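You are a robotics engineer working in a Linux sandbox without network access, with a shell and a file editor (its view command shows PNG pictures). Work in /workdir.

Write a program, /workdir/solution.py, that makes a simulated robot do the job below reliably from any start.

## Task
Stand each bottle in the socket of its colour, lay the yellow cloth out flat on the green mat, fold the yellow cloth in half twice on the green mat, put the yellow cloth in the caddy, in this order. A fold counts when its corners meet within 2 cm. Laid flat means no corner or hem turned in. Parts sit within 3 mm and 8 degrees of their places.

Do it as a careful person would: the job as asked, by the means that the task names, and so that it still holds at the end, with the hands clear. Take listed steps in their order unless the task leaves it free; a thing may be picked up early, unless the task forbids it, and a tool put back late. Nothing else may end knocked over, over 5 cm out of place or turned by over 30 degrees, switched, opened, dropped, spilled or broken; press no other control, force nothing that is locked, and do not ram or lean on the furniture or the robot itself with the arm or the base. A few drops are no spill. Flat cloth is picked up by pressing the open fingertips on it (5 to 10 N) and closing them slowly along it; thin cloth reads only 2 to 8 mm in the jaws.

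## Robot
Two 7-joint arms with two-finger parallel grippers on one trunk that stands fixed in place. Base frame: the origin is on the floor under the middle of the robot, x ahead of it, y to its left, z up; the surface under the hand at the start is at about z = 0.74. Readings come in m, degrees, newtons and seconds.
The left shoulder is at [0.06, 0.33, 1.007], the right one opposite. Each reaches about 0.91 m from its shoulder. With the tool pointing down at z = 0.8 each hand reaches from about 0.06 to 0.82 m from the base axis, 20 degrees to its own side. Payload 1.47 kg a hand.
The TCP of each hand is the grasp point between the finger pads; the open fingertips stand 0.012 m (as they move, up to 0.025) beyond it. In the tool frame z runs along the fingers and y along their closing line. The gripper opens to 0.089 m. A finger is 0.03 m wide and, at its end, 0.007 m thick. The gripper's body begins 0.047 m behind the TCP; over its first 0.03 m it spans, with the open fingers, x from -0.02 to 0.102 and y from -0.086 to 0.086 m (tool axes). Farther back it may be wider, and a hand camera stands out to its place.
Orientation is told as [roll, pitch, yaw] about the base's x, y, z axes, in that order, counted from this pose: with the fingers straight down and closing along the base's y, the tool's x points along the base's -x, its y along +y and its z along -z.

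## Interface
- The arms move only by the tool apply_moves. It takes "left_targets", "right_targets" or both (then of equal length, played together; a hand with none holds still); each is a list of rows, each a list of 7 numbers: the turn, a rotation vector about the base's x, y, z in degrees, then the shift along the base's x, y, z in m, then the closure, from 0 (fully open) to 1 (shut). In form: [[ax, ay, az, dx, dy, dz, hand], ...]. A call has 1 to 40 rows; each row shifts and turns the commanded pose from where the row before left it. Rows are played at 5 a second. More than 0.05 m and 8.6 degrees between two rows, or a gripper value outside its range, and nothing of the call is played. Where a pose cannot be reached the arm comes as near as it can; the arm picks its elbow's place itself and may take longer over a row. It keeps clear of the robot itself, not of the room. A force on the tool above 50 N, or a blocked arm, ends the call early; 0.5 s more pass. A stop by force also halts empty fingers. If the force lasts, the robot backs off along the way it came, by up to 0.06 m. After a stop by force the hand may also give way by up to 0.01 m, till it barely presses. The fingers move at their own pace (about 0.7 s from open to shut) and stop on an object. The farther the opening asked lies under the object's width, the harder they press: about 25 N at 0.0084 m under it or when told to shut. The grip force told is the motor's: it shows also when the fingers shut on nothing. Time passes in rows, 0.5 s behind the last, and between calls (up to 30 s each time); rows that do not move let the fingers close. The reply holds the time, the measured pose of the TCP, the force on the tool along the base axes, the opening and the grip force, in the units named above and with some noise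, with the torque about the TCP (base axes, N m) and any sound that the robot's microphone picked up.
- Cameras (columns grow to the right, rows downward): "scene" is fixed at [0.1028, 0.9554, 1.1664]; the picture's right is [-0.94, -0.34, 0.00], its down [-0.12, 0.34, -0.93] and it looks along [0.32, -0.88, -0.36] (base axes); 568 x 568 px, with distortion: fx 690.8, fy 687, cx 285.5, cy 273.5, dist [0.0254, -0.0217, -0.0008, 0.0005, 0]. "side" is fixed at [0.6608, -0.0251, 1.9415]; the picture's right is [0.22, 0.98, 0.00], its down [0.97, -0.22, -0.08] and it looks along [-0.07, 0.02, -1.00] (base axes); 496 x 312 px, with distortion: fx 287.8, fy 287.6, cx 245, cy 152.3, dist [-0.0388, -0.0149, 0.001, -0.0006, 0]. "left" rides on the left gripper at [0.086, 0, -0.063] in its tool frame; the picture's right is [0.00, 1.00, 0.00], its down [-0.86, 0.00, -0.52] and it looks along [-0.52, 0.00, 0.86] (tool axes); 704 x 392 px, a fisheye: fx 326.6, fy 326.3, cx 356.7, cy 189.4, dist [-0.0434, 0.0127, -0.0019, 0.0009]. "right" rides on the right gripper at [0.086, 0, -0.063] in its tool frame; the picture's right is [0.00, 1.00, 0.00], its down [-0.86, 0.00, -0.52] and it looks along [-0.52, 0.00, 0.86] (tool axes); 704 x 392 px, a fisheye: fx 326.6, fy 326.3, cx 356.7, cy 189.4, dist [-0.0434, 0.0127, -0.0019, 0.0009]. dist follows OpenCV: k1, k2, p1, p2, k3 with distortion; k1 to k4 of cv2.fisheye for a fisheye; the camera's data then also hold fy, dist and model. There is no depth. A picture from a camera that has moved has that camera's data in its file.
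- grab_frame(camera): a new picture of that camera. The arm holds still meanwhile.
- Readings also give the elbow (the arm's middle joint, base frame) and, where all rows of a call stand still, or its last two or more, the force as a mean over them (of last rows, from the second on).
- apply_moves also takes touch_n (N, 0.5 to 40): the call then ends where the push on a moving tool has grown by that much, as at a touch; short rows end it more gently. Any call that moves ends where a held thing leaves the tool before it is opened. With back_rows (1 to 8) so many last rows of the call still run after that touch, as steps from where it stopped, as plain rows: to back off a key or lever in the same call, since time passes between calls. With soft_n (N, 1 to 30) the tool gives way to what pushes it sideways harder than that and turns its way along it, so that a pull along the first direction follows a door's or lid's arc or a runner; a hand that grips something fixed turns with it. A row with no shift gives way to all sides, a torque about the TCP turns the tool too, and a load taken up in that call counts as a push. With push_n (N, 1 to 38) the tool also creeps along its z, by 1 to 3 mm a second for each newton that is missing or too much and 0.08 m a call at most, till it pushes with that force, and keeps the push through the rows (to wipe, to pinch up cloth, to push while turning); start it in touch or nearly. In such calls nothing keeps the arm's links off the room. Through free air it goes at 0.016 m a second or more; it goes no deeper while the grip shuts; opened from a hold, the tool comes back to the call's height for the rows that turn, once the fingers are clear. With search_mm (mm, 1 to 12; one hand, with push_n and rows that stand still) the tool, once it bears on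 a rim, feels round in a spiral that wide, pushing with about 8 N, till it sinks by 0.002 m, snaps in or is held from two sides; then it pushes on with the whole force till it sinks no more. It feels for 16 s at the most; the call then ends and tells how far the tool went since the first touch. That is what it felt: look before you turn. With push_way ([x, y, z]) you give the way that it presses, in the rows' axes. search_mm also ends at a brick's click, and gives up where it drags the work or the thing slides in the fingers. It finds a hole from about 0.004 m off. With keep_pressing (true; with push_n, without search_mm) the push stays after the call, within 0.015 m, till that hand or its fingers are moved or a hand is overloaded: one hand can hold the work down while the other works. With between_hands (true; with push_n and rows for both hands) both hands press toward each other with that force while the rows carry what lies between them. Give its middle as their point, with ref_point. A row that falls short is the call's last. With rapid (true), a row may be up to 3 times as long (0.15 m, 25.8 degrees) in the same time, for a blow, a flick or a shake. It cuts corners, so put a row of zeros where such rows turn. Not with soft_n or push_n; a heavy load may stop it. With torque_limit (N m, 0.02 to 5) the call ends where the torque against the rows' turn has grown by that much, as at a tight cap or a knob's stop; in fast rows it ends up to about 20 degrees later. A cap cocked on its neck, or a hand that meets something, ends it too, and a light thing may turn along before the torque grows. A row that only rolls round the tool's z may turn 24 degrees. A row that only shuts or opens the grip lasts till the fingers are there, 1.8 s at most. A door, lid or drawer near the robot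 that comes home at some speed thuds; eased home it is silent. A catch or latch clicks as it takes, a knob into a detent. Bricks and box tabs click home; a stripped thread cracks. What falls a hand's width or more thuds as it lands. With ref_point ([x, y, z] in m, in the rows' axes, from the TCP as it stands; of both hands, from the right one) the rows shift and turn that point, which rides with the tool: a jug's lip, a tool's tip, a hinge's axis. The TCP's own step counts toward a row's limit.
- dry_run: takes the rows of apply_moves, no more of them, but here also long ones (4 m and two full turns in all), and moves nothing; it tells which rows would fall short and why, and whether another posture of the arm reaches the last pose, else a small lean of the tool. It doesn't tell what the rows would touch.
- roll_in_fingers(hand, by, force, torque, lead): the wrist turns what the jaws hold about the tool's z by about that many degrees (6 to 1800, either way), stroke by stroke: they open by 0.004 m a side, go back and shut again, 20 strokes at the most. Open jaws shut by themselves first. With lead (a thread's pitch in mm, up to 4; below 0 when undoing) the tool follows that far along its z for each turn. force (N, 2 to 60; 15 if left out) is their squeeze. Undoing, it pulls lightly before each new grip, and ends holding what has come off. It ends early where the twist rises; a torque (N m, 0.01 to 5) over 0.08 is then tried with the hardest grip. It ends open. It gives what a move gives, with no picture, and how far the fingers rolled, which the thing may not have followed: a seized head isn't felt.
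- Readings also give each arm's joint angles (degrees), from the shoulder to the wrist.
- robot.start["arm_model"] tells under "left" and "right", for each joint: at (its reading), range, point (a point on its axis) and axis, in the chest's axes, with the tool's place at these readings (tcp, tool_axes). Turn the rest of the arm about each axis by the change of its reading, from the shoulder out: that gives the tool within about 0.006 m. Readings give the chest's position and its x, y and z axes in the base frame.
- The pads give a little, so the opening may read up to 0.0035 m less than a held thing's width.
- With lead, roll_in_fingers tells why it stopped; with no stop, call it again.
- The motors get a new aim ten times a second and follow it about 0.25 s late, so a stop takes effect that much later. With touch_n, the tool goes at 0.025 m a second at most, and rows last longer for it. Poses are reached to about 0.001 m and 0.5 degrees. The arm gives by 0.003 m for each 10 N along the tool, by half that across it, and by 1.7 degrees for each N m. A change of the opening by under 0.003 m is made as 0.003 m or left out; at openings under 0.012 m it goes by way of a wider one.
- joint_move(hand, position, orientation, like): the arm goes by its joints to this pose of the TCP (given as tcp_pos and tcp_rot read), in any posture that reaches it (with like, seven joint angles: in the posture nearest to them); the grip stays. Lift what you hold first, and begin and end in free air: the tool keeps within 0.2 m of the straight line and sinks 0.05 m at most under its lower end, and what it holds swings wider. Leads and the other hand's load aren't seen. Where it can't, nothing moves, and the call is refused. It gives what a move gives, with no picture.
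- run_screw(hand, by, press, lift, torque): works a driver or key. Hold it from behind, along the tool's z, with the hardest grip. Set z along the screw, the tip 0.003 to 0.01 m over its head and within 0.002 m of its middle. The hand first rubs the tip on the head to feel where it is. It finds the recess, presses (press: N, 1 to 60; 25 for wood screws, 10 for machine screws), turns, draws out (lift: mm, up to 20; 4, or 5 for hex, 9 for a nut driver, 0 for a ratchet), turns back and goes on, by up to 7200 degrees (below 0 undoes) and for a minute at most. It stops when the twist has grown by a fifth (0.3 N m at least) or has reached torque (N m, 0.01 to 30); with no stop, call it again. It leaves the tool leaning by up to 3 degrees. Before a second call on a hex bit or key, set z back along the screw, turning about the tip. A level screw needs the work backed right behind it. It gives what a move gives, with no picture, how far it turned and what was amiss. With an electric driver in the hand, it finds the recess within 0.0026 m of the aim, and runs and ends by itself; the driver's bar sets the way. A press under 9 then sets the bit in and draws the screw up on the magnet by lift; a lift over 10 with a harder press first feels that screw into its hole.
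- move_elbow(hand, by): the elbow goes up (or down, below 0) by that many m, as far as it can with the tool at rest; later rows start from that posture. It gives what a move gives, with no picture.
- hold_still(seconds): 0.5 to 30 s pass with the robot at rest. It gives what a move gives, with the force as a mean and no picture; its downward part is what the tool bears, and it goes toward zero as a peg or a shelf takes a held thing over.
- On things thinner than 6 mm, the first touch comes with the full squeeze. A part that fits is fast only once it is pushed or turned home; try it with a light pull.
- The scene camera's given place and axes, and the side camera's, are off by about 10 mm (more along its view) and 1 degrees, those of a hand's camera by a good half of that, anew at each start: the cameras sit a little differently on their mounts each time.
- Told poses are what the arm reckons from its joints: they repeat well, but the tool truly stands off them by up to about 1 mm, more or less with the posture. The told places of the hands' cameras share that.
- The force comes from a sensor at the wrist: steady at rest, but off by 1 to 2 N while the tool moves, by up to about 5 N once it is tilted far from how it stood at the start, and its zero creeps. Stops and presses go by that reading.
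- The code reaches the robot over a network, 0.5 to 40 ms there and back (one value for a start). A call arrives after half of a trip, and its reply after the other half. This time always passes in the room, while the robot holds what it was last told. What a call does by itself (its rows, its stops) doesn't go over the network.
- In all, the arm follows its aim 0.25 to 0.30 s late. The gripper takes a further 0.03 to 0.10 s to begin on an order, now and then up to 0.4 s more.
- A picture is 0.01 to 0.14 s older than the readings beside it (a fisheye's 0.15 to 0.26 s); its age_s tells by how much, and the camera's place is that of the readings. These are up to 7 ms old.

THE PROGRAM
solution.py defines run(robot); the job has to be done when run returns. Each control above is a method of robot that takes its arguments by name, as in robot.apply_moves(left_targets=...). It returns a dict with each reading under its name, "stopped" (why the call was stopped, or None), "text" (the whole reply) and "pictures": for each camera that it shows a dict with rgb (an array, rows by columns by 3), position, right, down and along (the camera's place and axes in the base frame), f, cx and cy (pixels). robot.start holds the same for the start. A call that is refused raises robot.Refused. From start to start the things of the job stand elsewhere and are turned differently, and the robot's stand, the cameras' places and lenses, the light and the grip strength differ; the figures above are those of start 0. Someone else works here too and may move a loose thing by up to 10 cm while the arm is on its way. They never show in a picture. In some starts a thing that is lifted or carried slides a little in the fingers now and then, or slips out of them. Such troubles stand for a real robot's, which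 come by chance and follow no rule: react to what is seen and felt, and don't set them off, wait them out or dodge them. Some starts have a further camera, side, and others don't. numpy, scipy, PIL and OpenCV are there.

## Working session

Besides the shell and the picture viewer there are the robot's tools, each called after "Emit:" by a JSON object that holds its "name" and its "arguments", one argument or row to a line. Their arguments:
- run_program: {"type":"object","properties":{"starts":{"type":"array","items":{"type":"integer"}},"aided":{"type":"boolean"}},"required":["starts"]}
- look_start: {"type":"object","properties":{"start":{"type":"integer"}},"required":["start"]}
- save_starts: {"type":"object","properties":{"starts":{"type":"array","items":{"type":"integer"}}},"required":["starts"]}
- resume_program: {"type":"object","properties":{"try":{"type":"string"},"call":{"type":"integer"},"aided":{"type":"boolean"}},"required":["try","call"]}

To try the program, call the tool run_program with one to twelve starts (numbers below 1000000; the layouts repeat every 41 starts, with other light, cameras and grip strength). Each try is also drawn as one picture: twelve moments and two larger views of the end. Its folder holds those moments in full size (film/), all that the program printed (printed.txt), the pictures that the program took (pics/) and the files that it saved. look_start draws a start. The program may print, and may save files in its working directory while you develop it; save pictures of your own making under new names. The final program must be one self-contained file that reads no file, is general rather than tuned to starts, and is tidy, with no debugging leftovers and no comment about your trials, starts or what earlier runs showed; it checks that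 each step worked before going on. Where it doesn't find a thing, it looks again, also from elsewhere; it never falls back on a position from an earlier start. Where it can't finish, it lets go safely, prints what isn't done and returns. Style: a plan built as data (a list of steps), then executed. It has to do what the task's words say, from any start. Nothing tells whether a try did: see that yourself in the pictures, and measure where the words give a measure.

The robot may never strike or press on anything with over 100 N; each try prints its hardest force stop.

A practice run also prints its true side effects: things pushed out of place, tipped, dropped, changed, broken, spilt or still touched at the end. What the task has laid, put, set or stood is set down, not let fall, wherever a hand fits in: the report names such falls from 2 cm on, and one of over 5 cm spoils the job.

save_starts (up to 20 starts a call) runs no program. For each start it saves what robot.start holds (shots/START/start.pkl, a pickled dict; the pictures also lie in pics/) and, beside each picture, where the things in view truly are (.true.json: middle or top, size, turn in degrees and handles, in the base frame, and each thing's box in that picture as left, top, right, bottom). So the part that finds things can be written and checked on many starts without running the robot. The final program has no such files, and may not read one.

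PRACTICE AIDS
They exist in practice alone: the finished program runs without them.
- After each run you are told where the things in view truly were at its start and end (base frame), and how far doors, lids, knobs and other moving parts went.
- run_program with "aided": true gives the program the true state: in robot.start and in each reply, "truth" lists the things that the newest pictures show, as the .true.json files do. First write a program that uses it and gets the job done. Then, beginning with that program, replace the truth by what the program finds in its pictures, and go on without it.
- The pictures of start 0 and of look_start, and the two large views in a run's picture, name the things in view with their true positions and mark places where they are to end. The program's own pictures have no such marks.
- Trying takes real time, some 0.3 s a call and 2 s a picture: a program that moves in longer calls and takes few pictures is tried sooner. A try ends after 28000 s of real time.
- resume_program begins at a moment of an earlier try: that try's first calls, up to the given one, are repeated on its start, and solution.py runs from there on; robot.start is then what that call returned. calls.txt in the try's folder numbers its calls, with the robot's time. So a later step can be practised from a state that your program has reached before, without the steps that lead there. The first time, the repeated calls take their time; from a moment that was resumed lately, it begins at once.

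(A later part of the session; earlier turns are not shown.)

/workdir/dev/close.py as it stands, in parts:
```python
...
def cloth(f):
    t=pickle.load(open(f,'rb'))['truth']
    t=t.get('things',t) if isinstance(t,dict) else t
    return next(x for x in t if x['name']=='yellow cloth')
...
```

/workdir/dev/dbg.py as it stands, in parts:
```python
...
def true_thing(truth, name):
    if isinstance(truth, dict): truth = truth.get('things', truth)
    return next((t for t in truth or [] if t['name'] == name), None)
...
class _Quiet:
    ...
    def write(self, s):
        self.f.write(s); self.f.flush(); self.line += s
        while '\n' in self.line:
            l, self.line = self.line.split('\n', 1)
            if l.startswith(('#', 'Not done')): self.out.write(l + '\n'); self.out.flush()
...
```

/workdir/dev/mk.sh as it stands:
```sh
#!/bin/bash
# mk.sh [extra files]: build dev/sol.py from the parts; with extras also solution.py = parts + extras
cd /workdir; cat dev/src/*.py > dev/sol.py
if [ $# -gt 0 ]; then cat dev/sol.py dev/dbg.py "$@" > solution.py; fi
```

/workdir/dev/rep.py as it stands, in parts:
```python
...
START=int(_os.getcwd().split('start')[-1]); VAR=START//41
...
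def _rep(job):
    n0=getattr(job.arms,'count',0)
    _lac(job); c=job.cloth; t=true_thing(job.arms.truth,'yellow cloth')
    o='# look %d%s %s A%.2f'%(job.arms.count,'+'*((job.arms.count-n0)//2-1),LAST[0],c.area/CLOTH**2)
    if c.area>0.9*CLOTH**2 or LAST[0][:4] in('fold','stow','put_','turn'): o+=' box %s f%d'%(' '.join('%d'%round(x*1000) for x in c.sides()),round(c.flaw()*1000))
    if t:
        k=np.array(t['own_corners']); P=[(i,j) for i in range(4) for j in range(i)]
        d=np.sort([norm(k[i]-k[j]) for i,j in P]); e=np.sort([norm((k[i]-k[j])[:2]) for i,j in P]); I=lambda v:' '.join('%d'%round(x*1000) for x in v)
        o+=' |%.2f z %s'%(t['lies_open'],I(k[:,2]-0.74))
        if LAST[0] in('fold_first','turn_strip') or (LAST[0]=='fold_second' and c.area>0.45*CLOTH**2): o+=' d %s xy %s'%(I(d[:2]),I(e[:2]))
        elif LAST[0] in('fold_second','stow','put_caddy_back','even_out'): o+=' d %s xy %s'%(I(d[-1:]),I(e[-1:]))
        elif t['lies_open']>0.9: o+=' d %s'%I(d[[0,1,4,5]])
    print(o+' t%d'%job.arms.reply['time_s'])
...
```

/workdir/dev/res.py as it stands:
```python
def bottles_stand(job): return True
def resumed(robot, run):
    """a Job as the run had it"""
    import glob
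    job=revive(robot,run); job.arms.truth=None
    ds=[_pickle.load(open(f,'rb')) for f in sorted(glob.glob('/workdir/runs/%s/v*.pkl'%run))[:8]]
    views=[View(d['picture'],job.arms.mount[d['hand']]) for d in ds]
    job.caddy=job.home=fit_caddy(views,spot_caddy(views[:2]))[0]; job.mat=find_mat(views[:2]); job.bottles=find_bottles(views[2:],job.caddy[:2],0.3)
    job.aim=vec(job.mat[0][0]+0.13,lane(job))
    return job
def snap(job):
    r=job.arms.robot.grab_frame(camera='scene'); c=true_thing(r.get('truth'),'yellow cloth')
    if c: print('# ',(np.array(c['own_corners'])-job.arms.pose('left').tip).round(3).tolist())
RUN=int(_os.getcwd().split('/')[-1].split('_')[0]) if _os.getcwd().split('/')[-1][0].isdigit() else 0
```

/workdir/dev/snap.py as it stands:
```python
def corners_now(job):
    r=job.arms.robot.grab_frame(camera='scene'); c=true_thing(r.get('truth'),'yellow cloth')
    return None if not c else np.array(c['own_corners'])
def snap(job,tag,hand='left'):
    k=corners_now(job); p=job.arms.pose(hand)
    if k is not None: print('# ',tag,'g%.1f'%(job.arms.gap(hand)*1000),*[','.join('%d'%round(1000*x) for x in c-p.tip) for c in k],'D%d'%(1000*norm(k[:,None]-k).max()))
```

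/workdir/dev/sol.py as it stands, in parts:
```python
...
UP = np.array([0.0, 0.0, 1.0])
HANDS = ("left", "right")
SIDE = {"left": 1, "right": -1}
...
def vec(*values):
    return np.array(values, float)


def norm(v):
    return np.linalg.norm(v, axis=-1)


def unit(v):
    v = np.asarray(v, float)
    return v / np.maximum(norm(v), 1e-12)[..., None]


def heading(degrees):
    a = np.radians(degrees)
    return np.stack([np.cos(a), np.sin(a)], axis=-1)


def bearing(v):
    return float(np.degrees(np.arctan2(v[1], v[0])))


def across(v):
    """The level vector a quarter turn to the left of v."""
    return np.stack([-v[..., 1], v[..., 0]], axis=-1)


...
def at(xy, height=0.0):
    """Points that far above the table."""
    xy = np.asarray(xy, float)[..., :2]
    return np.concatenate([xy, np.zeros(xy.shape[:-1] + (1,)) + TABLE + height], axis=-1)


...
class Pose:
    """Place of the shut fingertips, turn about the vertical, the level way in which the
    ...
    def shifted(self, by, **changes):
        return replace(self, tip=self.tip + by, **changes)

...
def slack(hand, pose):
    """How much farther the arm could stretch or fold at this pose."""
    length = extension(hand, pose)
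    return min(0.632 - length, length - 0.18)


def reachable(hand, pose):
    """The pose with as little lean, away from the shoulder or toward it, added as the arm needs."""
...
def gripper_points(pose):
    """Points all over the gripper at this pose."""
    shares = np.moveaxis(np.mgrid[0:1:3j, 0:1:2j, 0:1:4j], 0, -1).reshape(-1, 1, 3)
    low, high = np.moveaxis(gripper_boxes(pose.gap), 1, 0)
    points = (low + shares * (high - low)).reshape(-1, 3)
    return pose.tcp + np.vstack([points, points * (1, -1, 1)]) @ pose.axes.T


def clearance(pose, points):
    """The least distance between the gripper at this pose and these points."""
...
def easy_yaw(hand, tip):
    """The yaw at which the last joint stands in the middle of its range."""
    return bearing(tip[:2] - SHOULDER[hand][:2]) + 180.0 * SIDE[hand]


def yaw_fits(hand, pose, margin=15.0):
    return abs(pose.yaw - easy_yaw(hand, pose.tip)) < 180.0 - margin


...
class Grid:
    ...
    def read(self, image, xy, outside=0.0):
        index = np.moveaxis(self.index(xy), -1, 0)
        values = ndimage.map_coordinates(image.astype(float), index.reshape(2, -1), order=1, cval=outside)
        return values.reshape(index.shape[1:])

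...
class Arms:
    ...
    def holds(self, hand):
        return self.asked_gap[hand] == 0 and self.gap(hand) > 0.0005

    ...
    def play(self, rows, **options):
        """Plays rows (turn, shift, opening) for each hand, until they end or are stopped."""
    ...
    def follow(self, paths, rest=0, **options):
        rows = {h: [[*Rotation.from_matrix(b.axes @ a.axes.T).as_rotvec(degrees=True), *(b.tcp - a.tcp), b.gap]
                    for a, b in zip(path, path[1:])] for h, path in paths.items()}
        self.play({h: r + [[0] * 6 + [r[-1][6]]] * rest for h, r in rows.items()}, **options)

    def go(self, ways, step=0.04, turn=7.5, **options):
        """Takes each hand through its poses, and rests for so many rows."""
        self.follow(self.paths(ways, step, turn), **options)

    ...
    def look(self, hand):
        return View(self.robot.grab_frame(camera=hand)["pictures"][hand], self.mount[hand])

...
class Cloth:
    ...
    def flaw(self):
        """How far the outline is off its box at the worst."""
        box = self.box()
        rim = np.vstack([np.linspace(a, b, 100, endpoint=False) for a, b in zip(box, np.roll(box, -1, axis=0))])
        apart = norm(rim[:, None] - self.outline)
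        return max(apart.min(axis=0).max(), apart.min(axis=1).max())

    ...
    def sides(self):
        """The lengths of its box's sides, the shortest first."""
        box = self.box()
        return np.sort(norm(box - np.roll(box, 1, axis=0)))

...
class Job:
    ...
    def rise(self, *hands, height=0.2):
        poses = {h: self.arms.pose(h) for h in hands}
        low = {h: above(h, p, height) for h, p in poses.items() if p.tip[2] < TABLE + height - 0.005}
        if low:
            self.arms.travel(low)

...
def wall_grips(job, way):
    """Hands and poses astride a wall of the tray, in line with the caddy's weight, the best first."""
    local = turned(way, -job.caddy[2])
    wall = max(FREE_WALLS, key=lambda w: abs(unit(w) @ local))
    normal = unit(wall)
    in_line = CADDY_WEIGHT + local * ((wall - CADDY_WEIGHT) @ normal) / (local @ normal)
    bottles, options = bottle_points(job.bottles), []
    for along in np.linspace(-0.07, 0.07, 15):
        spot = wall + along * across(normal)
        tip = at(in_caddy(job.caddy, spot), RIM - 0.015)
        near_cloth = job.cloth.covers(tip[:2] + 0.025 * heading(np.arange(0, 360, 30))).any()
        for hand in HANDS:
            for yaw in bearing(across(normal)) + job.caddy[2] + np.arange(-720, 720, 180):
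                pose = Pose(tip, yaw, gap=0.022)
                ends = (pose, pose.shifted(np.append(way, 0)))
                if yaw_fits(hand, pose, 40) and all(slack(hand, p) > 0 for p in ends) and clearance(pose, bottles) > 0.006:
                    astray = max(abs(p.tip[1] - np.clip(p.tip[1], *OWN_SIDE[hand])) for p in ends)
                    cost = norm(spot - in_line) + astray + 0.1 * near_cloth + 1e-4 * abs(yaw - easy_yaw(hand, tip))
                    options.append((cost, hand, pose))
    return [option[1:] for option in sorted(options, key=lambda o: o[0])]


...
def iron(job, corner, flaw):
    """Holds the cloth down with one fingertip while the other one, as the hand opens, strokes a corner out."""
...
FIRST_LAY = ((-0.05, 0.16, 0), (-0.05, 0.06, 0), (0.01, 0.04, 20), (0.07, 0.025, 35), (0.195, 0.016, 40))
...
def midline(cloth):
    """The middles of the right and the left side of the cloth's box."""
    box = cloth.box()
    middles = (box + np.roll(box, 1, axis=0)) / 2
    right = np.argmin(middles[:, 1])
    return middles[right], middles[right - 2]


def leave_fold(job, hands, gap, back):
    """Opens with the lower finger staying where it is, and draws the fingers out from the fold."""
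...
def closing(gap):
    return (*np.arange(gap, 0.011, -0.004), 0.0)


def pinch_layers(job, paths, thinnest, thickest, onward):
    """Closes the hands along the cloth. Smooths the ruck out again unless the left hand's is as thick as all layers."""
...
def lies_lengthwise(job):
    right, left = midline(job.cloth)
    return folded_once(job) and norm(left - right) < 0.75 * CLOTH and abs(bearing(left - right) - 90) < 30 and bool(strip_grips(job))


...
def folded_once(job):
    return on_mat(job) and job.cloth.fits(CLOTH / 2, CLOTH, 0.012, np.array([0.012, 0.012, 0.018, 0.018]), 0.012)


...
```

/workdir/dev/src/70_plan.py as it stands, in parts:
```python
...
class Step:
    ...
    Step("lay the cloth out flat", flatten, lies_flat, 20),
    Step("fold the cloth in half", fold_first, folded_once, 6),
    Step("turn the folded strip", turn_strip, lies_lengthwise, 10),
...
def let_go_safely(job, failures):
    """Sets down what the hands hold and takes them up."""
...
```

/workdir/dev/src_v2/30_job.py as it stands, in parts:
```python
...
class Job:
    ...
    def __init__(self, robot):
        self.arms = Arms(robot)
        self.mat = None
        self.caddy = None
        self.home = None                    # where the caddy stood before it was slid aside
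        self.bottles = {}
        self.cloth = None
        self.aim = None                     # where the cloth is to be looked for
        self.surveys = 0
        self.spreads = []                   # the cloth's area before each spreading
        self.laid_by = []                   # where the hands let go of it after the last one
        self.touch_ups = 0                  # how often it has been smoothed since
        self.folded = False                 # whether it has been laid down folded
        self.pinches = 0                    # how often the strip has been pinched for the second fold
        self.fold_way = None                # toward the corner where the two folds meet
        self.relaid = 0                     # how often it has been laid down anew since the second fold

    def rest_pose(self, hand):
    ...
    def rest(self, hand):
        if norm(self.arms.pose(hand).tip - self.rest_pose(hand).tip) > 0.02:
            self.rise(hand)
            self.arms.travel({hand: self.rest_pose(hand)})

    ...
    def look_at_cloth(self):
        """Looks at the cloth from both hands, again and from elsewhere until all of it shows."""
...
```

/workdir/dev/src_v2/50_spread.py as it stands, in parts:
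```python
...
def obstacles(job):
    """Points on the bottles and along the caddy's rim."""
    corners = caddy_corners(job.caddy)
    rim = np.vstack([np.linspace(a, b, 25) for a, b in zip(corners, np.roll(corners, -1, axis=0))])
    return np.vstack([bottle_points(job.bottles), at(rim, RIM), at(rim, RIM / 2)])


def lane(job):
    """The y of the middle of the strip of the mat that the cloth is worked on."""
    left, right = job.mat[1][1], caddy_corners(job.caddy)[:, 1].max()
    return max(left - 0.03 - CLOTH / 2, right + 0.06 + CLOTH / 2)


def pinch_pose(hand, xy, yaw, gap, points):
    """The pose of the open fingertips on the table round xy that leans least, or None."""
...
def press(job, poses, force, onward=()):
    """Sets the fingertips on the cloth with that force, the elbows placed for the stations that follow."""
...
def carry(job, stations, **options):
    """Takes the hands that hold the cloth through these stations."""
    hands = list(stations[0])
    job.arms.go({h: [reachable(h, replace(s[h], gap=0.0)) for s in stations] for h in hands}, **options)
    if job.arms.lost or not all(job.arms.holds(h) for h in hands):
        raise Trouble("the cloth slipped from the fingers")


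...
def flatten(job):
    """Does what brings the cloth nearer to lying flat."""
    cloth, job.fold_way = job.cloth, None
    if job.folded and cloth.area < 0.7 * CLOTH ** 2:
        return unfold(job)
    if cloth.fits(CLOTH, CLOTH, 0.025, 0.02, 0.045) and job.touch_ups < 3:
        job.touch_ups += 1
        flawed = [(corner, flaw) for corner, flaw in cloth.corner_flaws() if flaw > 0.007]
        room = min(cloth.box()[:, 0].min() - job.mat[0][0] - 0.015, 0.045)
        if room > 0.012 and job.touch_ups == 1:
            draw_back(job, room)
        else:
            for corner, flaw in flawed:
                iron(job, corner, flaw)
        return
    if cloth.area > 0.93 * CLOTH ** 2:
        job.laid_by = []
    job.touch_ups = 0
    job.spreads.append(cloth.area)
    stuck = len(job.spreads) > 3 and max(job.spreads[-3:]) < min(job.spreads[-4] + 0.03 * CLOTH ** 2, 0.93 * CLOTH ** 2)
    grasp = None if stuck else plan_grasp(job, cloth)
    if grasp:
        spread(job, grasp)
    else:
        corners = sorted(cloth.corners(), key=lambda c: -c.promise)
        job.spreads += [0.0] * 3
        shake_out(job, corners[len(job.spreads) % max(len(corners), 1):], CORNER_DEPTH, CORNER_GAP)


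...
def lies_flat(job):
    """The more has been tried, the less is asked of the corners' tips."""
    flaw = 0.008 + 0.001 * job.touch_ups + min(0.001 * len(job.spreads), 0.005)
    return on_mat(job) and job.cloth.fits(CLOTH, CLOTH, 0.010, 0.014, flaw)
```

```bash
cd /workdir/dev; python3 - <<'E'
import re
p='src/50_spread.py'; s=open(p).read()
s+='''

def skew(cloth):
    """The ends of the shorter diagonal of the cloth's box, the left one first, and by how much it is shorter."""
    box = cloth.box()
    short, long = sorted((box[[k, k + 2]] for k in (0, 1)), key=lambda ends: norm(ends[0] - ends[1]))
    return short[np.argsort(-short[:, 1])], norm(long[0] - long[1]) - norm(short[0] - short[1])


def pull_square(job):
    """Presses on both ends of the shorter diagonal and draws them apart."""
    (ends, lack), points = skew(job.cloth), obstacles(job)
    way, poses = unit(ends[0] - ends[1]), {}
    for hand, end in zip(HANDS, ends):
        xy = end - 0.05 * SIDE[hand] * way
        options = (pinch_pose(hand, xy, easy_yaw(hand, xy) + turn, 0.0, points) for turn in (0, 30, -30, 60, -60))
        poses[hand] = next(filter(None, options), None)
    job.pulls += 1
    press(job, poses, 4)
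    stroke = (0.7 * lack + 0.009) / 2
    job.arms.play({h: [[0, 0, 0, *(SIDE[h] * way * stroke / 6), 0, 0]] * 6 for h in HANDS}, push_n=4, push_way=[0, 0, -1])


def lies_square(job):
    return lies_flat(job) and skew(job.cloth)[1] < 0.005 + 0.002 * job.pulls
'''
open(p,'w').write(s)
p='src/30_job.py'; s=open(p).read()
s=s.replace('''        self.fold_way = None                # toward the corner where the two folds meet
        self.relaid = 0                     # how often it has been laid down anew since the second fold
''','')
s=s.replace('''        self.folded = False ''','''        self.pulls = 0                      # how often it has been pulled square since
        self.folded = False ''')
open(p,'w').write(s)
p='src/50_spread.py'; s=open(p).read()
s=s.replace("cloth, job.fold_way = job.cloth, None","cloth = job.cloth").replace("    job.touch_ups = 0\n","    job.touch_ups = job.pulls = 0\n")
open(p,'w').write(s)
p='src/70_plan.py'; s=open(p).read()
s=s.replace('''    Step("fold the cloth in half", ''','''    Step("pull the cloth square", pull_square, lies_square, 10),
    Step("fold the cloth in half", ''')
open(p,'w').write(s)
p='rep.py'; s=open(p).read()
s=s.replace("o+=' box %s f%d'%(' '.join('%d'%round(x*1000) for x in c.sides()),round(c.flaw()*1000))","o+=' box %s f%d s%d'%(' '.join('%d'%round(x*1000) for x in c.sides()),round(c.flaw()*1000),round(skew(c)[1]*1000))")
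open(p,'w').write(s)
E
cat > x7.py <<'E'
def fold_mid(job,gap,off):
    (right,left),near,arms=midline(job.cloth),job.mat[0][0],job.arms
    way=unit(left-right); xy=(left+right)/2+off*across(way); y=lane(job)
    pose=Pose(at(xy),bearing(way)+90,gap=gap); job.rest('right')
    st=[{'left':Pose(at(xy,0.17),pose.yaw)}]+[{'left':Pose(at((near+x,y),h),90,vec(-lean,0))} for x,h,lean in ((0.08,0.2,0),*FIRST_LAY)]
    pinch_layers(job,{'left':[replace(pose,gap=g) for g in closing(gap)]},0.003,0.0095,st)
    carry(job,st[:2],step=0.025,rest=3); snap(job,'hang'); arms.look('left')
    job.aim=vec(near+0.12,y); carry(job,st[2:],step=0.025); snap(job,'laid'); leave_fold(job,['left'],0.028,0.035)
def final(job): print('# ',(1000*(np.array(true_thing(job.arms.truth,'yellow cloth')['own_corners'])-(0,0,.74))).round().tolist())
E
cat > x8.py <<'E'
def run(robot):
    job=resumed(robot,'045_start%d'%START); job.look_at_cloth(); LAST[0]='fold_second'
    for gap in (0.055,0.05,0.073):
        try: fold_mid(job,gap,0.0); break
        except Trouble as e: print('# ',e); let_go_safely(job,(Trouble,)); job.look_at_cloth()
    job.look_at_cloth(); final(job)
E
./mk.sh dev/rep.py dev/res.py dev/snap.py dev/x7.py dev/x8.py
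```

```text
(no output)
```

Emit:
{"name": "resume_program", "arguments": {
  "try": "090_start44",
  "call": 91,
  "aided": true
}}

```text
start 44: the program ran to its end; ended at 209 s after 20 calls; force stops 0; side effects: none; picture: runs/103_start44/film.png
truly, at the start (base frame, m): bike wash bottle middle [0.318, -0.117, 0.803], turned -110.0 degrees; wet lube bottle middle [0.31, -0.039, 0.799], turned -97.0 degrees; chain cleaner bottle middle [0.32, 0.035, 0.798], turned -84.0 degrees; dry lube bottle middle [0.422, 0.037, 0.799], turned -70.0 degrees; frame polish bottle middle [0.415, -0.035, 0.794], turned -70.0 degrees; tyre sealant bottle middle [0.424, -0.115, 0.801], turned -70.0 degrees; yellow cloth middle [0.466, 0.319, 0.761], its own corners [[0.502, 0.196, 0.743], [0.498, 0.315, 0.741], [0.348, 0.428, 0.741], [0.551, 0.316, 0.746]], 30% lying open; green mat top [0.51, 0.125, 0.74], turned -90.0 degrees; caddy top [0.375, -0.041, 0.744], turned -90.0 degrees; folded red jersey middle [0.405, -0.375, 0.771], turned -89.0 degrees; folded red jersey middle [0.415, -0.371, 0.75], turned -91.0 degrees; care caddy middle [0.41, -0.075, 0.755], turned -90.0 degrees
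truly, at the end (base frame, m): bike wash bottle middle [0.318, -0.117, 0.803], turned -110.0 degrees; wet lube bottle middle [0.31, -0.039, 0.799], turned -97.0 degrees; chain cleaner bottle middle [0.32, 0.035, 0.798], turned -84.0 degrees; dry lube bottle middle [0.422, 0.037, 0.799], turned -70.0 degrees; frame polish bottle middle [0.415, -0.035, 0.794], turned -70.0 degrees; tyre sealant bottle middle [0.424, -0.115, 0.801], turned -70.0 degrees; yellow cloth middle [0.376, 0.317, 0.744], its own corners [[0.314, 0.404, 0.752], [0.305, 0.389, 0.742], [0.295, 0.385, 0.741], [0.298, 0.386, 0.756]], 27% lying open; green mat top [0.51, 0.125, 0.74], turned -90.0 degrees; caddy top [0.375, -0.041, 0.744], turned -90.0 degrees; new bearing middle [0.538, 0.613, 0.762], turned -90.0 degrees; care caddy middle [0.41, -0.075, 0.755], turned -90.0 degrees; scrap tin middle [0.625, 0.575, 0.754], turned -90.0 degrees
# look 2 start A0.52 |0.51 z 10 10 9 4 t170
# pinched 5.9 from 55
#  hang g4.1 6,65,-141 32,56,-145 20,53,-156 -1,63,-148 D33
#  laid g4.1 -125,92,-4 -135,77,-14 -145,73,-15 -142,74,-1 D29
# look 5 fold_second A0.28 box 151 161 169 173 f13 s8 |0.27 z 12 2 1 16 d 29 xy 27 t208
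#  [[314.0, 404.0, 12.0], [305.0, 389.0, 2.0], [295.0, 385.0, 1.0], [298.0, 386.0, 16.0]]
```

Emit:
{"name": "resume_program", "arguments": {
  "try": "045_start83",
  "call": 75,
  "aided": true
}}

```text
start 83: the program ran to its end; ended at 190 s after 24 calls; force stops 0; side effects: none; picture: runs/104_start83/film.png
truly, at the start (base frame, m): bike wash bottle middle [0.368, -0.117, 0.803], turned -110.0 degrees; wet lube bottle middle [0.36, -0.039, 0.799], turned -97.0 degrees; chain cleaner bottle middle [0.37, 0.035, 0.798], turned -84.0 degrees; dry lube bottle middle [0.472, 0.037, 0.799], turned -70.0 degrees; frame polish bottle middle [0.465, -0.035, 0.794], turned -70.0 degrees; tyre sealant bottle middle [0.474, -0.115, 0.801], turned -70.0 degrees; yellow cloth middle [0.503, 0.299, 0.76], its own corners [[0.525, 0.154, 0.741], [0.514, 0.3, 0.741], [0.388, 0.401, 0.741], [0.598, 0.312, 0.741]], 30% lying open; green mat top [0.56, 0.125, 0.74], turned -90.0 degrees; caddy top [0.425, -0.041, 0.744], turned -90.0 degrees; folded red jersey middle [0.455, -0.375, 0.771], turned -89.0 degrees; care caddy middle [0.46, -0.075, 0.755], turned -90.0 degrees; folded red jersey middle [0.465, -0.37, 0.75], turned -91.0 degrees
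truly, at the end (base frame, m): bike wash bottle middle [0.368, -0.117, 0.803], turned -110.0 degrees; wet lube bottle middle [0.36, -0.039, 0.799], turned -97.0 degrees; chain cleaner bottle middle [0.37, 0.035, 0.798], turned -84.0 degrees; dry lube bottle middle [0.472, 0.037, 0.799], turned -70.0 degrees; frame polish bottle middle [0.465, -0.035, 0.794], turned -70.0 degrees; tyre sealant bottle middle [0.474, -0.115, 0.801], turned -70.0 degrees; yellow cloth middle [0.427, 0.316, 0.748], its own corners [[0.353, 0.4, 0.745], [0.358, 0.346, 0.741], [0.342, 0.384, 0.741], [0.343, 0.383, 0.743]], 26% lying open; green mat top [0.56, 0.125, 0.74], turned -90.0 degrees; caddy top [0.425, -0.041, 0.744], turned -90.0 degrees; new bearing middle [0.588, 0.613, 0.762], turned -90.0 degrees; care caddy middle [0.46, -0.075, 0.755], turned -90.0 degrees; scrap tin middle [0.675, 0.575, 0.754], turned -90.0 degrees
# look 2 start A0.53 |0.50 z 8 8 9 1 t152
# pinched 4.0 from 55
#  hang g4.0 -12,87,-135 -5,47,-136 -4,61,-149 -15,61,-148 D40
#  laid g3.5 -135,86,-12 -128,32,-15 -144,70,-15 -144,69,-13 D54
# look 5 fold_second A0.26 box 154 155 156 171 f13 s17 |0.26 z 5 1 1 3 d 54 xy 54 t190
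#  [[353.0, 400.0, 5.0], [358.0, 346.0, 1.0], [342.0, 384.0, 1.0], [343.0, 383.0, 3.0]]
```

```bash
cd /workdir/dev; cat > x9.py <<'E'
def trial(job,box,shift,inset,roll,force,gap,step=0.004):
    arms=job.arms; right,left=box; way=unit(left-right); along=across(way)
    spot=left-inset*way+shift*along
    low=0.015*np.sin(np.radians(roll))
    pose=Pose(at(spot,low),bearing(way)+180,-roll*way,gap)
    def spans():
        k=corners_now(job); i=np.argsort(k[:,0]); n,f=sorted(i[:2]),sorted(i[2:])
        pairs=[(a,b) for a in n for b in f if (a,b) in((0,1),(1,0),(2,3),(3,2))]
        return np.array([[k[a,0],k[b,0]] for a,b in sorted(pairs,key=min)])*1000
    s0=spans(); push=dict(push_n=force,push_way=[0,0,-1])
    press(job,{'left':pose},force)
    path=[replace(pose,gap=g) for g in (*np.arange(gap,0.011,-step),0.0)]
    arms.follow({'left':path},**push); g1=arms.gap('left'); s1=spans(); here=arms.pose('left')
    if g1<0.0095:
        arms.go({'left':here.shifted(0.03*UP)},step=0.01); g2=arms.gap('left'); s2=spans(); arms.look('left')
        if arms.holds('left'): arms.go({'left':here.shifted(0.002*UP)},step=0.01)
    else: g2,s2=0,s1
    arms.play({'left':[[0]*7]*2},**push)
    arms.follow({'left':[replace(pose,gap=g) for g in (0,*np.arange(0.012,gap+0.018,0.004))]},**push)
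    arms.go({'left':arms.pose('left').shifted(0.05*UP)}); s3=spans()
    R=lambda s:(s-s0).round().astype(int).tolist()
    print('# i%d r%d F%.0f g%d: %.1f>%.1f'%(inset*1000,roll,force,gap*1000,g1*1000,g2*1000),R(s1),R(s2),R(s3))
def run(robot):
    job=resumed(robot,'045_start%d'%START); arms=job.arms
    arms.go({h:arms.pose(h).shifted(0.05*UP) for h in HANDS}); job.aim=vec(job.mat[0][0]+0.17,0.27); LAST[0]='turn_strip'; job.look_at_cloth(); box=midline(job.cloth); job.rest('right')
    P=0.0131*5
    for a in TRIALS[RUN]: trial(job,box,a[0]*P,*a[1:])
TRIALS={105:[(0,0.027,4,7.5,0.05),(1,0.008,12,7.5,0.05),(-1,0.027,20,7.5,0.05),(0,0.003,25,7.5,0.05),(1,0.027,4,3,0.05),(-1,0.027,4,20,0.05)]}
E
./mk.sh dev/rep.py dev/res.py dev/snap.py dev/x9.py
```

```text
(no output)
```

Emit:
{"name": "resume_program", "arguments": {
  "try": "090_start44",
  "call": 114,
  "aided": true
}}

```text
start 44: the program ran to its end; ended at 348 s after 94 calls; force stops 0; side effects: none; picture: runs/105_start44/film.png
truly, at the start (base frame, m): bike wash bottle middle [0.318, -0.117, 0.803], turned -110.0 degrees; wet lube bottle middle [0.31, -0.039, 0.799], turned -97.0 degrees; chain cleaner bottle middle [0.32, 0.035, 0.798], turned -84.0 degrees; dry lube bottle middle [0.422, 0.037, 0.799], turned -70.0 degrees; frame polish bottle middle [0.415, -0.035, 0.794], turned -70.0 degrees; tyre sealant bottle middle [0.424, -0.115, 0.801], turned -70.0 degrees; yellow cloth middle [0.466, 0.319, 0.761], its own corners [[0.502, 0.196, 0.743], [0.498, 0.315, 0.741], [0.348, 0.428, 0.741], [0.551, 0.316, 0.746]], 30% lying open; green mat top [0.51, 0.125, 0.74], turned -90.0 degrees; caddy top [0.375, -0.041, 0.744], turned -90.0 degrees; folded red jersey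 middle [0.405, -0.375, 0.771], turned -89.0 degrees; folded red jersey middle [0.415, -0.371, 0.75], turned -91.0 degrees; care caddy middle [0.41, -0.075, 0.755], turned -90.0 degrees
truly, at the end (base frame, m): bike wash bottle middle [0.318, -0.117, 0.803], turned -110.0 degrees; wet lube bottle middle [0.31, -0.039, 0.799], turned -97.0 degrees; chain cleaner bottle middle [0.32, 0.035, 0.798], turned -84.0 degrees; dry lube bottle middle [0.422, 0.037, 0.799], turned -70.0 degrees; frame polish bottle middle [0.415, -0.035, 0.794], turned -70.0 degrees; tyre sealant bottle middle [0.424, -0.115, 0.801], turned -70.0 degrees; yellow cloth middle [0.423, 0.314, 0.744], its own corners [[0.293, 0.405, 0.749], [0.54, 0.389, 0.743], [0.552, 0.386, 0.747], [0.282, 0.394, 0.748]], 47% lying open; green mat top [0.51, 0.125, 0.74], turned -90.0 degrees; caddy top [0.375, -0.041, 0.744], turned -90.0 degrees; red junior jersey middle [0.723, 0.349, 0.772], its own corners (two of the hem, then the upper outer ends) [[0.644, 0.345, 0.741], [0.716, 0.353, 0.741], [0.772, 0.251, 0.741], [0.668, 0.426, 0.741]], the middle of its top edge [0.807, 0.327, 0.745], 21% lying open; scrap tin middle [0.625, 0.575, 0.754], turned -90.0 degrees; new bearing middle [0.538, 0.613, 0.762], turned -90.0 degrees; folded red jersey middle [0.405, -0.375, 0.771], turned -89.0 degrees; folded red jersey middle [0.415, -0.371, 0.75], turned -91.0 degrees; short black stem middle [0.73, 0.623, 0.778], turned 0.0 degrees; care caddy middle [0.41, -0.075, 0.755], turned -90.0 degrees
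# look 2 turn_strip A0.53 box 156 158 315 318 f5 s2 |0.51 z 11 10 9 5 d 2 7 xy 2 3 t219
# pinched 2.2 from 50
# i27 r4 F8 g50: 2.2>2.2 [[24, -14], [23, -6]] [[29, -24], [22, -6]] [[15, -11], [8, 6]]
# pinched 11.1 from 50
# i8 r12 F8 g50: 11.1>0.0 [[21, -9], [23, -9]] [[21, -9], [23, -9]] [[-10, -9], [-5, -9]]
# pinched 6.3 from 50
# i27 r20 F8 g50: 6.3>3.7 [[16, -22], [15, -24]] [[15, -37], [15, -37]] [[6, 10], [6, -5]]
# pinched 6.7 from 50
# i3 r25 F8 g50: 6.7>3.7 [[30, -13], [13, -9]] [[30, -27], [13, -19]] [[6, -8], [-10, 0]]
# pinched 11.1 from 50
# i27 r4 F3 g50: 11.1>0.0 [[22, -9], [22, -9]] [[22, -9], [22, -9]] [[-4, -9], [0, -9]]
# pinched 10.7 from 50
# i27 r4 F20 g50: 10.7>0.0 [[9, -12], [9, -12]] [[9, -12], [9, -12]] [[9, -14], [9, -13]]
```

```bash
cd /workdir/dev; cat > x10.py <<'E'
def strip_grips(job):
    (right, left), (gap, shift, roll, inset) = midline(job.cloth), PINCHES[job.pinches % len(PINCHES)]
    way, points = unit(left - right), obstacles(job)
    spots = {"left": left - inset * way + shift * across(way), "right": right + 0.022 * way + shift * across(way)}
    for lean in (20, 22, 24, 26, 18, 16, 14, 12, 10, 8):
        rolls = {"left": roll, "right": lean}
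        poses = {h: Pose(at(spots[h], 0.015 * np.sin(np.radians(rolls[h]))), bearing(way) - 90 + 270 * SIDE[h],
                         -SIDE[h] * rolls[h] * way, gap) for h in HANDS}
        if (all(slack(h, p) > 0.002 and yaw_fits(h, p) and clearance(p, points) > 0.004 for h, p in poses.items())
                and clearance(poses["left"], gripper_points(poses["right"])) > 0.009):
            return poses, rolls
    return None
def final(job): print('# ',(1000*(np.array(true_thing(job.arms.truth,'yellow cloth')['own_corners'])-(0,0,.74))).round().tolist())
_carry=carry
def carry(job,st,**o):
    if LAST[0]=='fold_second' and len(st)>3:
        _carry(job,st[:1],rest=2,**o); snap(job,'hang %.1f'%(1000*job.arms.gap('right'))); st=st[1:]
    _carry(job,st,**o)
E
cat > x11.py <<'E'
PINCHES=((0.05,0,20,0.03),(0.05,0.003,20,0.03),(0.05,-0.003,20,0.03))
def run(robot):
    job=resumed(robot,'045_start%d'%START); arms=job.arms
    job.rise(*HANDS); job.aim=vec(job.mat[0][0]+0.15,0.29); LAST[0]='turn_strip'; job.look_at_cloth()
    for _ in range(4):
        f=fold_second if lies_lengthwise(job) else turn_strip; LAST[0]=f.__name__
        try: f(job)
        except Trouble as e: print('# ',e); let_go_safely(job,(Trouble,))
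        job.look_at_cloth()
        if not folded_once(job): break
    final(job)
E
./mk.sh dev/rep.py dev/res.py dev/snap.py dev/x10.py dev/x11.py
```

```text
(no output)
```

Emit:
{"name": "resume_program", "arguments": {
  "try": "090_start44",
  "call": 114,
  "aided": true
}}

```text
start 44: the program ran to its end; ended at 299 s after 42 calls; force stops 0; side effects: none; picture: runs/106_start44/film.png
truly, at the start (base frame, m): bike wash bottle middle [0.318, -0.117, 0.803], turned -110.0 degrees; wet lube bottle middle [0.31, -0.039, 0.799], turned -97.0 degrees; chain cleaner bottle middle [0.32, 0.035, 0.798], turned -84.0 degrees; dry lube bottle middle [0.422, 0.037, 0.799], turned -70.0 degrees; frame polish bottle middle [0.415, -0.035, 0.794], turned -70.0 degrees; tyre sealant bottle middle [0.424, -0.115, 0.801], turned -70.0 degrees; yellow cloth middle [0.466, 0.319, 0.761], its own corners [[0.502, 0.196, 0.743], [0.498, 0.315, 0.741], [0.348, 0.428, 0.741], [0.551, 0.316, 0.746]], 30% lying open; green mat top [0.51, 0.125, 0.74], turned -90.0 degrees; caddy top [0.375, -0.041, 0.744], turned -90.0 degrees; folded red jersey middle [0.405, -0.375, 0.771], turned -89.0 degrees; folded red jersey middle [0.415, -0.371, 0.75], turned -91.0 degrees; care caddy middle [0.41, -0.075, 0.755], turned -90.0 degrees
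truly, at the end (base frame, m): bike wash bottle middle [0.318, -0.117, 0.803], turned -110.0 degrees; wet lube bottle middle [0.31, -0.039, 0.799], turned -97.0 degrees; chain cleaner bottle middle [0.32, 0.035, 0.798], turned -84.0 degrees; dry lube bottle middle [0.422, 0.037, 0.799], turned -70.0 degrees; frame polish bottle middle [0.415, -0.035, 0.794], turned -70.0 degrees; tyre sealant bottle middle [0.424, -0.115, 0.801], turned -70.0 degrees; yellow cloth middle [0.367, 0.269, 0.749], its own corners [[0.31, 0.371, 0.741], [0.385, 0.35, 0.741], [0.305, 0.293, 0.741], [0.252, 0.273, 0.759]], 30% lying open; green mat top [0.51, 0.125, 0.74], turned -90.0 degrees; caddy top [0.375, -0.041, 0.744], turned -90.0 degrees; care caddy middle [0.41, -0.075, 0.755], turned -90.0 degrees; new bearing middle [0.538, 0.613, 0.762], turned -90.0 degrees
# look 2 turn_strip A0.52 box 157 157 315 317 f6 s1 |0.51 z 11 10 9 5 d 2 7 xy 2 3 t221
# pinched 2.2 6.7 from 50
#  the fingers did not get all layers
# look 4 fold_second A0.52 box 156 159 310 316 f6 s1 |0.51 z 10 8 9 6 d 8 8 xy 7 8 t256
# pinched 5.6 5.6 from 50
#  hang 4.8 g2.2 8,39,-131 15,26,-135 34,-28,-170 -40,-48,-172 D107
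# look 6 fold_second A0.30 box 148 174 195 217 f68 s11 |0.30 z 1 1 1 19 d 155 xy 154 t298
#  [[310.0, 371.0, 1.0], [385.0, 350.0, 1.0], [305.0, 293.0, 1.0], [252.0, 273.0, 19.0]]
```

Emit:
{"name": "resume_program", "arguments": {
  "try": "067_start83",
  "call": 90,
  "aided": true
}}

```text
start 83: the program ran to its end; ended at 234 s after 31 calls; force stops 0; side effects: none; picture: runs/107_start83/film.png
truly, at the start (base frame, m): bike wash bottle middle [0.368, -0.117, 0.803], turned -110.0 degrees; wet lube bottle middle [0.36, -0.039, 0.799], turned -97.0 degrees; chain cleaner bottle middle [0.37, 0.035, 0.798], turned -84.0 degrees; dry lube bottle middle [0.472, 0.037, 0.799], turned -70.0 degrees; frame polish bottle middle [0.465, -0.035, 0.794], turned -70.0 degrees; tyre sealant bottle middle [0.474, -0.115, 0.801], turned -70.0 degrees; yellow cloth middle [0.503, 0.299, 0.76], its own corners [[0.525, 0.154, 0.741], [0.514, 0.3, 0.741], [0.388, 0.401, 0.741], [0.598, 0.312, 0.741]], 30% lying open; green mat top [0.56, 0.125, 0.74], turned -90.0 degrees; caddy top [0.425, -0.041, 0.744], turned -90.0 degrees; folded red jersey middle [0.455, -0.375, 0.771], turned -89.0 degrees; care caddy middle [0.46, -0.075, 0.755], turned -90.0 degrees; folded red jersey middle [0.465, -0.37, 0.75], turned -91.0 degrees
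truly, at the end (base frame, m): bike wash bottle middle [0.368, -0.117, 0.803], turned -110.0 degrees; wet lube bottle middle [0.36, -0.039, 0.799], turned -97.0 degrees; chain cleaner bottle middle [0.37, 0.035, 0.798], turned -84.0 degrees; dry lube bottle middle [0.472, 0.037, 0.799], turned -70.0 degrees; frame polish bottle middle [0.465, -0.035, 0.794], turned -70.0 degrees; tyre sealant bottle middle [0.474, -0.115, 0.801], turned -70.0 degrees; yellow cloth middle [0.411, 0.26, 0.745], its own corners [[0.35, 0.353, 0.745], [0.351, 0.35, 0.743], [0.294, 0.266, 0.741], [0.297, 0.253, 0.753]], 32% lying open; green mat top [0.56, 0.125, 0.74], turned -90.0 degrees; caddy top [0.425, -0.041, 0.744], turned -90.0 degrees; care caddy middle [0.46, -0.075, 0.755], turned -90.0 degrees; new bearing middle [0.588, 0.613, 0.762], turned -90.0 degrees
# look 2 turn_strip A0.53 box 156 160 313 321 f8 s8 |0.51 z 8 9 9 1 d 4 8 xy 4 4 t182
# pinched 4.7 5.3 from 50
#  hang 5.3 g2.5 -20,34,-142 2,16,-146 22,-10,-169 -40,-36,-171 D78
# look 4 fold_second A0.32 box 150 182 191 227 f70 s7 |0.32 z 5 3 1 13 d 113 xy 113 t233
#  [[350.0, 353.0, 5.0], [351.0, 350.0, 3.0], [294.0, 266.0, 1.0], [297.0, 253.0, 13.0]]
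```

```bash
cd /workdir/dev; cat > x12.py <<'E'
def shovel(job,corner,out,bite,yaw,t,beyond=0.007,roll=np.zeros(2)):
    o=job.cloth.outline; near=abs((o-corner)@across(out))<0.018
    inner=corner+out*(((o[near]-corner)@out).max()-bite)
    return [Pose(at(inner+g/2*out,t/2+0.015*np.sin(np.radians(norm(roll)))),yaw,roll-out*min(np.degrees(t/(g+0.007)),12),g) for g in (*np.linspace(bite+beyond,0.012,10),0.0)]
def final(job): print('# ',(1000*(np.array(true_thing(job.arms.truth,'yellow cloth')['own_corners'])-(0,0,.74))).round().tolist())
def fold_end(job,bite,lean_end):
    arms=job.arms; box=job.cloth.box(); k=np.argmax(box@(-1,1)); nl,nr,fr,fl=np.roll(box,-k,axis=0)
    way=unit(fl+fr-nl-nr); side=across(way); mid=box.mean(axis=0)
    paths={'left':shovel(job,nl,unit(side-way),bite,225+bearing(way),0.003),
           'right':shovel(job,nr+0.02*side,-way,0.032,-270+bearing(way),0.003,roll=8*side)}
    print('#  clear',min(clearance(a,gripper_points(b)) for a,b in zip(*paths.values())))
    st=[]
    for angle,share in ((160,0.1),(135,0.25),(90,0.5),(60,0.7),(35,0.9),(15,1),(0,1)):
        s={}
        for h,p in paths.items():
            p=p[-1]; L=(mid-p.tip[:2])@way; along,height=L*heading(angle)*(0.49+0.5/abs(heading(angle)).sum())
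            if angle==0: along,height=L,0.009
            lean=(1-share)*p.lean+share*(-lean_end*unit(side+way) if h=='left' else 10*side)
            if h=='left': lean=lean-side*10*np.sin(np.pi*share)
            s[h]=reachable(h,Pose(at(p.tip[:2]+(L+along)*way,height+0.003),p.yaw+90*share*(h=='left'),lean,0.0))
        st.append(s)
    print('#  clear',[round(clearance(s['left'],gripper_points(s['right'])),3) for s in st],[s['left'].lean.round().tolist() for s in st[-1:]])
    press(job,{h:p[0] for h,p in paths.items()},8,st); arms.follow(paths,push_n=8,push_way=[0,0,-1]); snap(job,'shut'); arms.look('left')
    job.aim=mid+0.08*way
    carry(job,st[:3],step=0.015); snap(job,'up %.1f'%(1000*arms.gap('right'))); carry(job,st[3:],step=0.015); snap(job,'down'); arms.look('left')
    leave_fold(job,HANDS,0.028,0.04)
def run(robot):
    job=resumed(robot,'045_start%d'%START); arms=job.arms
    job.rise(*HANDS); job.aim=vec(job.mat[0][0]+0.15,0.29); LAST[0]='turn_strip'; job.look_at_cloth(); LAST[0]='fold_second'
    fold_end(job,0.045,35); job.look_at_cloth(); final(job)
    box=job.cloth.box(); iron(job,box[np.argmax(box@(1,1))],0.02); arms.look('left'); LAST[0]='fold_second'; job.look_at_cloth(); final(job)
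E
./mk.sh dev/rep.py dev/res.py dev/snap.py dev/x12.py
```

```text
(no output)
```

Emit:
{"name": "resume_program", "arguments": {
  "try": "090_start44",
  "call": 114,
  "aided": true
}}

```text
start 44: the program crashed; ended at 232 s after 15 calls; force stops 0; side effects: none; picture: runs/108_start44/film.png
truly, at the start (base frame, m): bike wash bottle middle [0.318, -0.117, 0.803], turned -110.0 degrees; wet lube bottle middle [0.31, -0.039, 0.799], turned -97.0 degrees; chain cleaner bottle middle [0.32, 0.035, 0.798], turned -84.0 degrees; dry lube bottle middle [0.422, 0.037, 0.799], turned -70.0 degrees; frame polish bottle middle [0.415, -0.035, 0.794], turned -70.0 degrees; tyre sealant bottle middle [0.424, -0.115, 0.801], turned -70.0 degrees; yellow cloth middle [0.466, 0.319, 0.761], its own corners [[0.502, 0.196, 0.743], [0.498, 0.315, 0.741], [0.348, 0.428, 0.741], [0.551, 0.316, 0.746]], 30% lying open; green mat top [0.51, 0.125, 0.74], turned -90.0 degrees; caddy top [0.375, -0.041, 0.744], turned -90.0 degrees; folded red jersey middle [0.405, -0.375, 0.771], turned -89.0 degrees; folded red jersey middle [0.415, -0.371, 0.75], turned -91.0 degrees; care caddy middle [0.41, -0.075, 0.755], turned -90.0 degrees
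truly, at the end (base frame, m): bike wash bottle middle [0.318, -0.117, 0.803], turned -110.0 degrees; wet lube bottle middle [0.31, -0.039, 0.799], turned -97.0 degrees; chain cleaner bottle middle [0.32, 0.035, 0.798], turned -84.0 degrees; dry lube bottle middle [0.422, 0.037, 0.799], turned -70.0 degrees; frame polish bottle middle [0.415, -0.035, 0.794], turned -70.0 degrees; tyre sealant bottle middle [0.424, -0.115, 0.801], turned -70.0 degrees; yellow cloth middle [0.422, 0.283, 0.742], its own corners [[0.271, 0.369, 0.751], [0.581, 0.342, 0.75], [0.582, 0.344, 0.749], [0.274, 0.369, 0.745]], 51% lying open; green mat top [0.51, 0.125, 0.74], turned -90.0 degrees; caddy top [0.375, -0.041, 0.744], turned -90.0 degrees; care caddy middle [0.41, -0.075, 0.755], turned -90.0 degrees; new bearing middle [0.538, 0.613, 0.762], turned -90.0 degrees; scrap tin middle [0.625, 0.575, 0.754], turned -90.0 degrees; red junior jersey middle [0.723, 0.349, 0.772], its own corners (two of the hem, then the upper outer ends) [[0.644, 0.345, 0.741], [0.716, 0.353, 0.741], [0.772, 0.251, 0.741], [0.668, 0.426, 0.741]], the middle of its top edge [0.807, 0.327, 0.745], 21% lying open
# look 2 turn_strip A0.52 box 155 158 316 317 f6 s2 |0.51 z 11 10 9 5 d 2 7 xy 2 3 t219
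#  clear 0.016404527531639037
#  clear [0.022, 0.037, 0.057, 0.056, 0.049, 0.044, 0.045] [[-26.0, -23.0]]
Traceback (most recent call last):
  File "solution.py", line 1848, in run
    fold_end(job,0.045,35); job.look_at_cloth(); final(job)
    ~~~~~~~~^^^^^^^^^^^^^^
  File "solution.py", line 1841, in fold_end
    press(job,{h:p[0] for h,p in paths.items()},8,st); arms.follow(paths,push_n=8,push_way=[0,0,-1]); snap(job,'shut'); arms.look('left')
    ~~~~~^^^^^^^^^^^^^^^^^^^^^^^^^^^^^^^^^^^^^^^^^^^^
  File "solution.py", line 1228, in press
    arms.go({h: [p.shifted(0.05 * UP), p.shifted(0.014 * UP)] for h, p in poses.items()})
    ~~~~~~~^^^^^^^^^^^^^^^^^^^^^^^^^^^^^^^^^^^^^^^^^^^^^^^^^^^^^^^^^^^^^^^^^^^^^^^^^^^^^^
  File "solution.py", line 438, in go
    self.follow(self.paths(ways, step, turn), **options)
    ~~~~~~~~~~~^^^^^^^^^^^^^^^^^^^^^^^^^^^^^^^^^^^^^^^^^
  File "solution.py", line 1790, in _fol
    _follow(self,paths,rest,**o)
    ~~~~~~~^^^^^^^^^^^^^^^^^^^^^
  File "solution.py", line 434, in follow
    self.play({h: r + [[0] * 6 + [r[-1][6]]] * rest for h, r in rows.items()}, **options)
    ~~~~~~~~~^^^^^^^^^^^^^^^^^^^^^^^^^^^^^^^^^^^^^^^^^^^^^^^^^^^^^^^^^^^^^^^^^^^^^^^^^^^^
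  File "solution.py", line 1689, in _log_play
    _play(self, rows, **options)
    ~~~~~^^^^^^^^^^^^^^^^^^^^^^^
  File "solution.py", line 419, in play
    raise Trouble("an arm fell short of its way")
<run_path>.Trouble: an arm fell short of its way
```

```bash
cd /workdir/runs; tail -8 108*/log.txt | cut -c1-420; grep -n "tuck\|n1\|n[0-9]" 106*/log.txt | sed -n 4,12p | cut -c1-330
```

```text
   . n3 t221.0 r2 l[0.3612, 0.4364, 1.0204] y190 l[17.0, -1.0] F[-0.1, 0.2, -0.1] g22.6 b[0.58 1.11] p[0.57 1.12] r[0.3589, 0.1461, 1.0203] y-202 l[18.0, 2.0] F[-0.1, -0.6, 0.7] g18.1 b[-0.29  1.29] p[-0.29  1.29] 
   . n3 t222.5 r2 l[0.3363, 0.4135, 0.9794] y199 l[13.0, -1.0] F[0.0, -0.2, -0.1] g31.1 b[0.57 1.11] p[0.57 1.11] r[0.3328, 0.172, 0.9798] y-223 l[14.0, 4.0] F[-0.4, -0.5, 0.6] g25.9 b[-0.27  1.28] p[-0.27  1.28] 
   . n3 t224.4 r2 l[0.3123, 0.3897, 0.9392] y208 l[8.0, -1.0] F[0.2, 0.0, 0.1] g40.7 b[0.56 1.12] p[0.56 1.12] r[0.307, 0.1977, 0.939] y-245 l[10.0, 5.0] F[-0.2, -0.4, 0.4] g31.8 b[-0.25  1.27] p[-0.25  1.27] 
   . n3 t226.0 r2 l[0.2873, 0.3665, 0.8989] y218 l[4.0, -2.0] F[0.2, -0.1, 0.1] g48.8 b[0.55 1.12] p[0.55 1.12] r[0.2812, 0.2235, 0.8979] y-267 l[6.0, 7.0] F[-0.3, -0.2, 0.3] g36.6 b[-0.23  1.26] p[-0.23  1.26] 
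   . n1 t227.3 r1 l[0.2797, 0.3588, 0.8853] y221 l[2.0, -2.0] F[0.0, -0.1, -0.3] g51.4 b[0.55 1.13] p[0.55 1.13] r[0.2722, 0.232, 0.8842] y-274 l[4.0, 8.0] F[0.0, -0.3, 0.4] g40.0 b[-0.22  1.26] p[-0.22  1.26] 
   . tuck left [-126.0, 87.0, 130.0, 163.0, -50.0, 95.0, 82.0] [-137.0, 76.0, 134.0, 164.0, -43.0, 85.0, 73.0] [[-0.12, 0.55, 1.11], [-0.15, 0.49, 1.18]] t228.7 r2 
   . tuck right [63.0, 21.0, 8.0, 102.0, -6.0, 49.0, 167.0] [78.0, 21.0, -9.0, 102.0, 3.0, 48.0, 162.0] [[0.1, -0.18, 1.26], [0.19, -0.21, 1.27]] t230.0 r1 
   . n4 t231.9 r3 l[0.2798, 0.3588, 0.8] y221 l[2.0, -2.0] F[0.2, 0.0, 0.2] g51.4 b[0.32 1.28] p[0.5  1.23] r[0.2725, 0.2323, 0.7935] y-274 l[4.0, 8.0] F[-0.2, -0.3, 0.6] g40.0 b[-0.18  1.24] p[-0.17  1.23]  left hand out of reach, approached as far as the arm can: row 3 (row 3: the arm would meet the robot
5:   . n3 t219.9 r2 l[0.3916, 0.4399, 1.0411] y194 l[19.0, -1.0] F[0.0, -0.1, -0.5] g22.9 b[0.57 1.14] p[0.58 1.14] r[0.3909, 0.1371, 1.0412] y-194 l[19.0, 2.0] F[-0.3, -0.6, 0.4] g22.9 b[-0.29  1.29] p[-0.3   1.29] 
6:   . n4 t221.5 r2 l[0.3854, 0.4601, 1.0597] y180 l[22.0, -0.0] F[0.1, -0.4, -0.3] g14.1 b[0.58 1.12] p[0.58 1.12] r[0.3861, 0.1208, 1.0605] y-180 l[22.0, 0.0] F[-0.4, -0.6, 0.4] g14.1 b[-0.31  1.29] p[-0.31  1.29] 
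8:   . n3 t224.0 r2 l[0.3936, 0.4313, 1.0226] y199 l[17.0, -4.0] F[0.0, -0.2, 0.1] g22.6 b[0.58 1.14] p[0.58 1.13] r[0.3934, 0.1429, 1.0228] y-200 l[17.0, 4.0] F[-0.3, -0.4, 0.6] g21.8 b[-0.3   1.29] p[-0.3   1.29] 
9:   . tuck left [-112.0, 85.0, 135.0, 136.0, -57.0, 99.0, 52.0] [-125.0, 73.0, 134.0, 138.0, -48.0, 86.0, 44.0] [[-0.06, 0.57, 1.13], [-0.11, 0.52, 1.19]] t225.3 r1 
10:   . n3 t227.1 r1 l[0.4022, 0.4033, 0.9854] y217 l[12.0, -9.0] F[-0.2, -0.1, 0.1] g30.0 b[0.51 1.22] p[0.51 1.22] r[0.3998, 0.1648, 0.9848] y-220 l[13.0, 9.0] F[-0.3, -0.5, 0.4] g28.9 b[-0.29  1.28] p[-0.29  1.28] 
11:   . n8 t229.3 r2 l[0.425, 0.3283, 0.8853] y266 l[-1.0, -20.0] F[0.0, 0.5, 0.3] g50.3 b[0.48 1.28] p[0.48 1.28] r[0.4183, 0.2237, 0.8854] y-274 l[1.0, 20.0] F[-0.4, -0.4, 0.5] g50.0 b[-0.24  1.24] p[-0.25  1.24] 
12:   . tuck left [-111.0, 48.0, 107.0, 139.0, -29.0, 62.0, 104.0] [-109.0, 53.0, 106.0, 139.0, -34.0, 64.0, 108.0] [[0.03, 0.56, 1.2], [0.03, 0.5, 1.27]] t230.6 r2 
13:   . tuck right [50.0, 27.0, 5.0, 97.0, 13.0, 40.0, 139.0] [62.0, 27.0, -10.0, 96.0, 22.0, 42.0, 133.0] [[0.15, -0.17, 1.24], [0.23, -0.23, 1.25]] t231.9 r1 
14:   . n4 t233.4 r2 l[0.4247, 0.3284, 0.7587] y266 l[-2.0, -20.0] F[0.1, 0.2, 0.4] g50.3 b[0.51 1.26] p[0.51 1.26] r[0.4173, 0.2242, 0.7586] y-274 l[1.0, 20.0] F[-0.3, 0.0, 0.5] g50.0 b[-0.19  1.21] p[-0.19  1.21] 
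```

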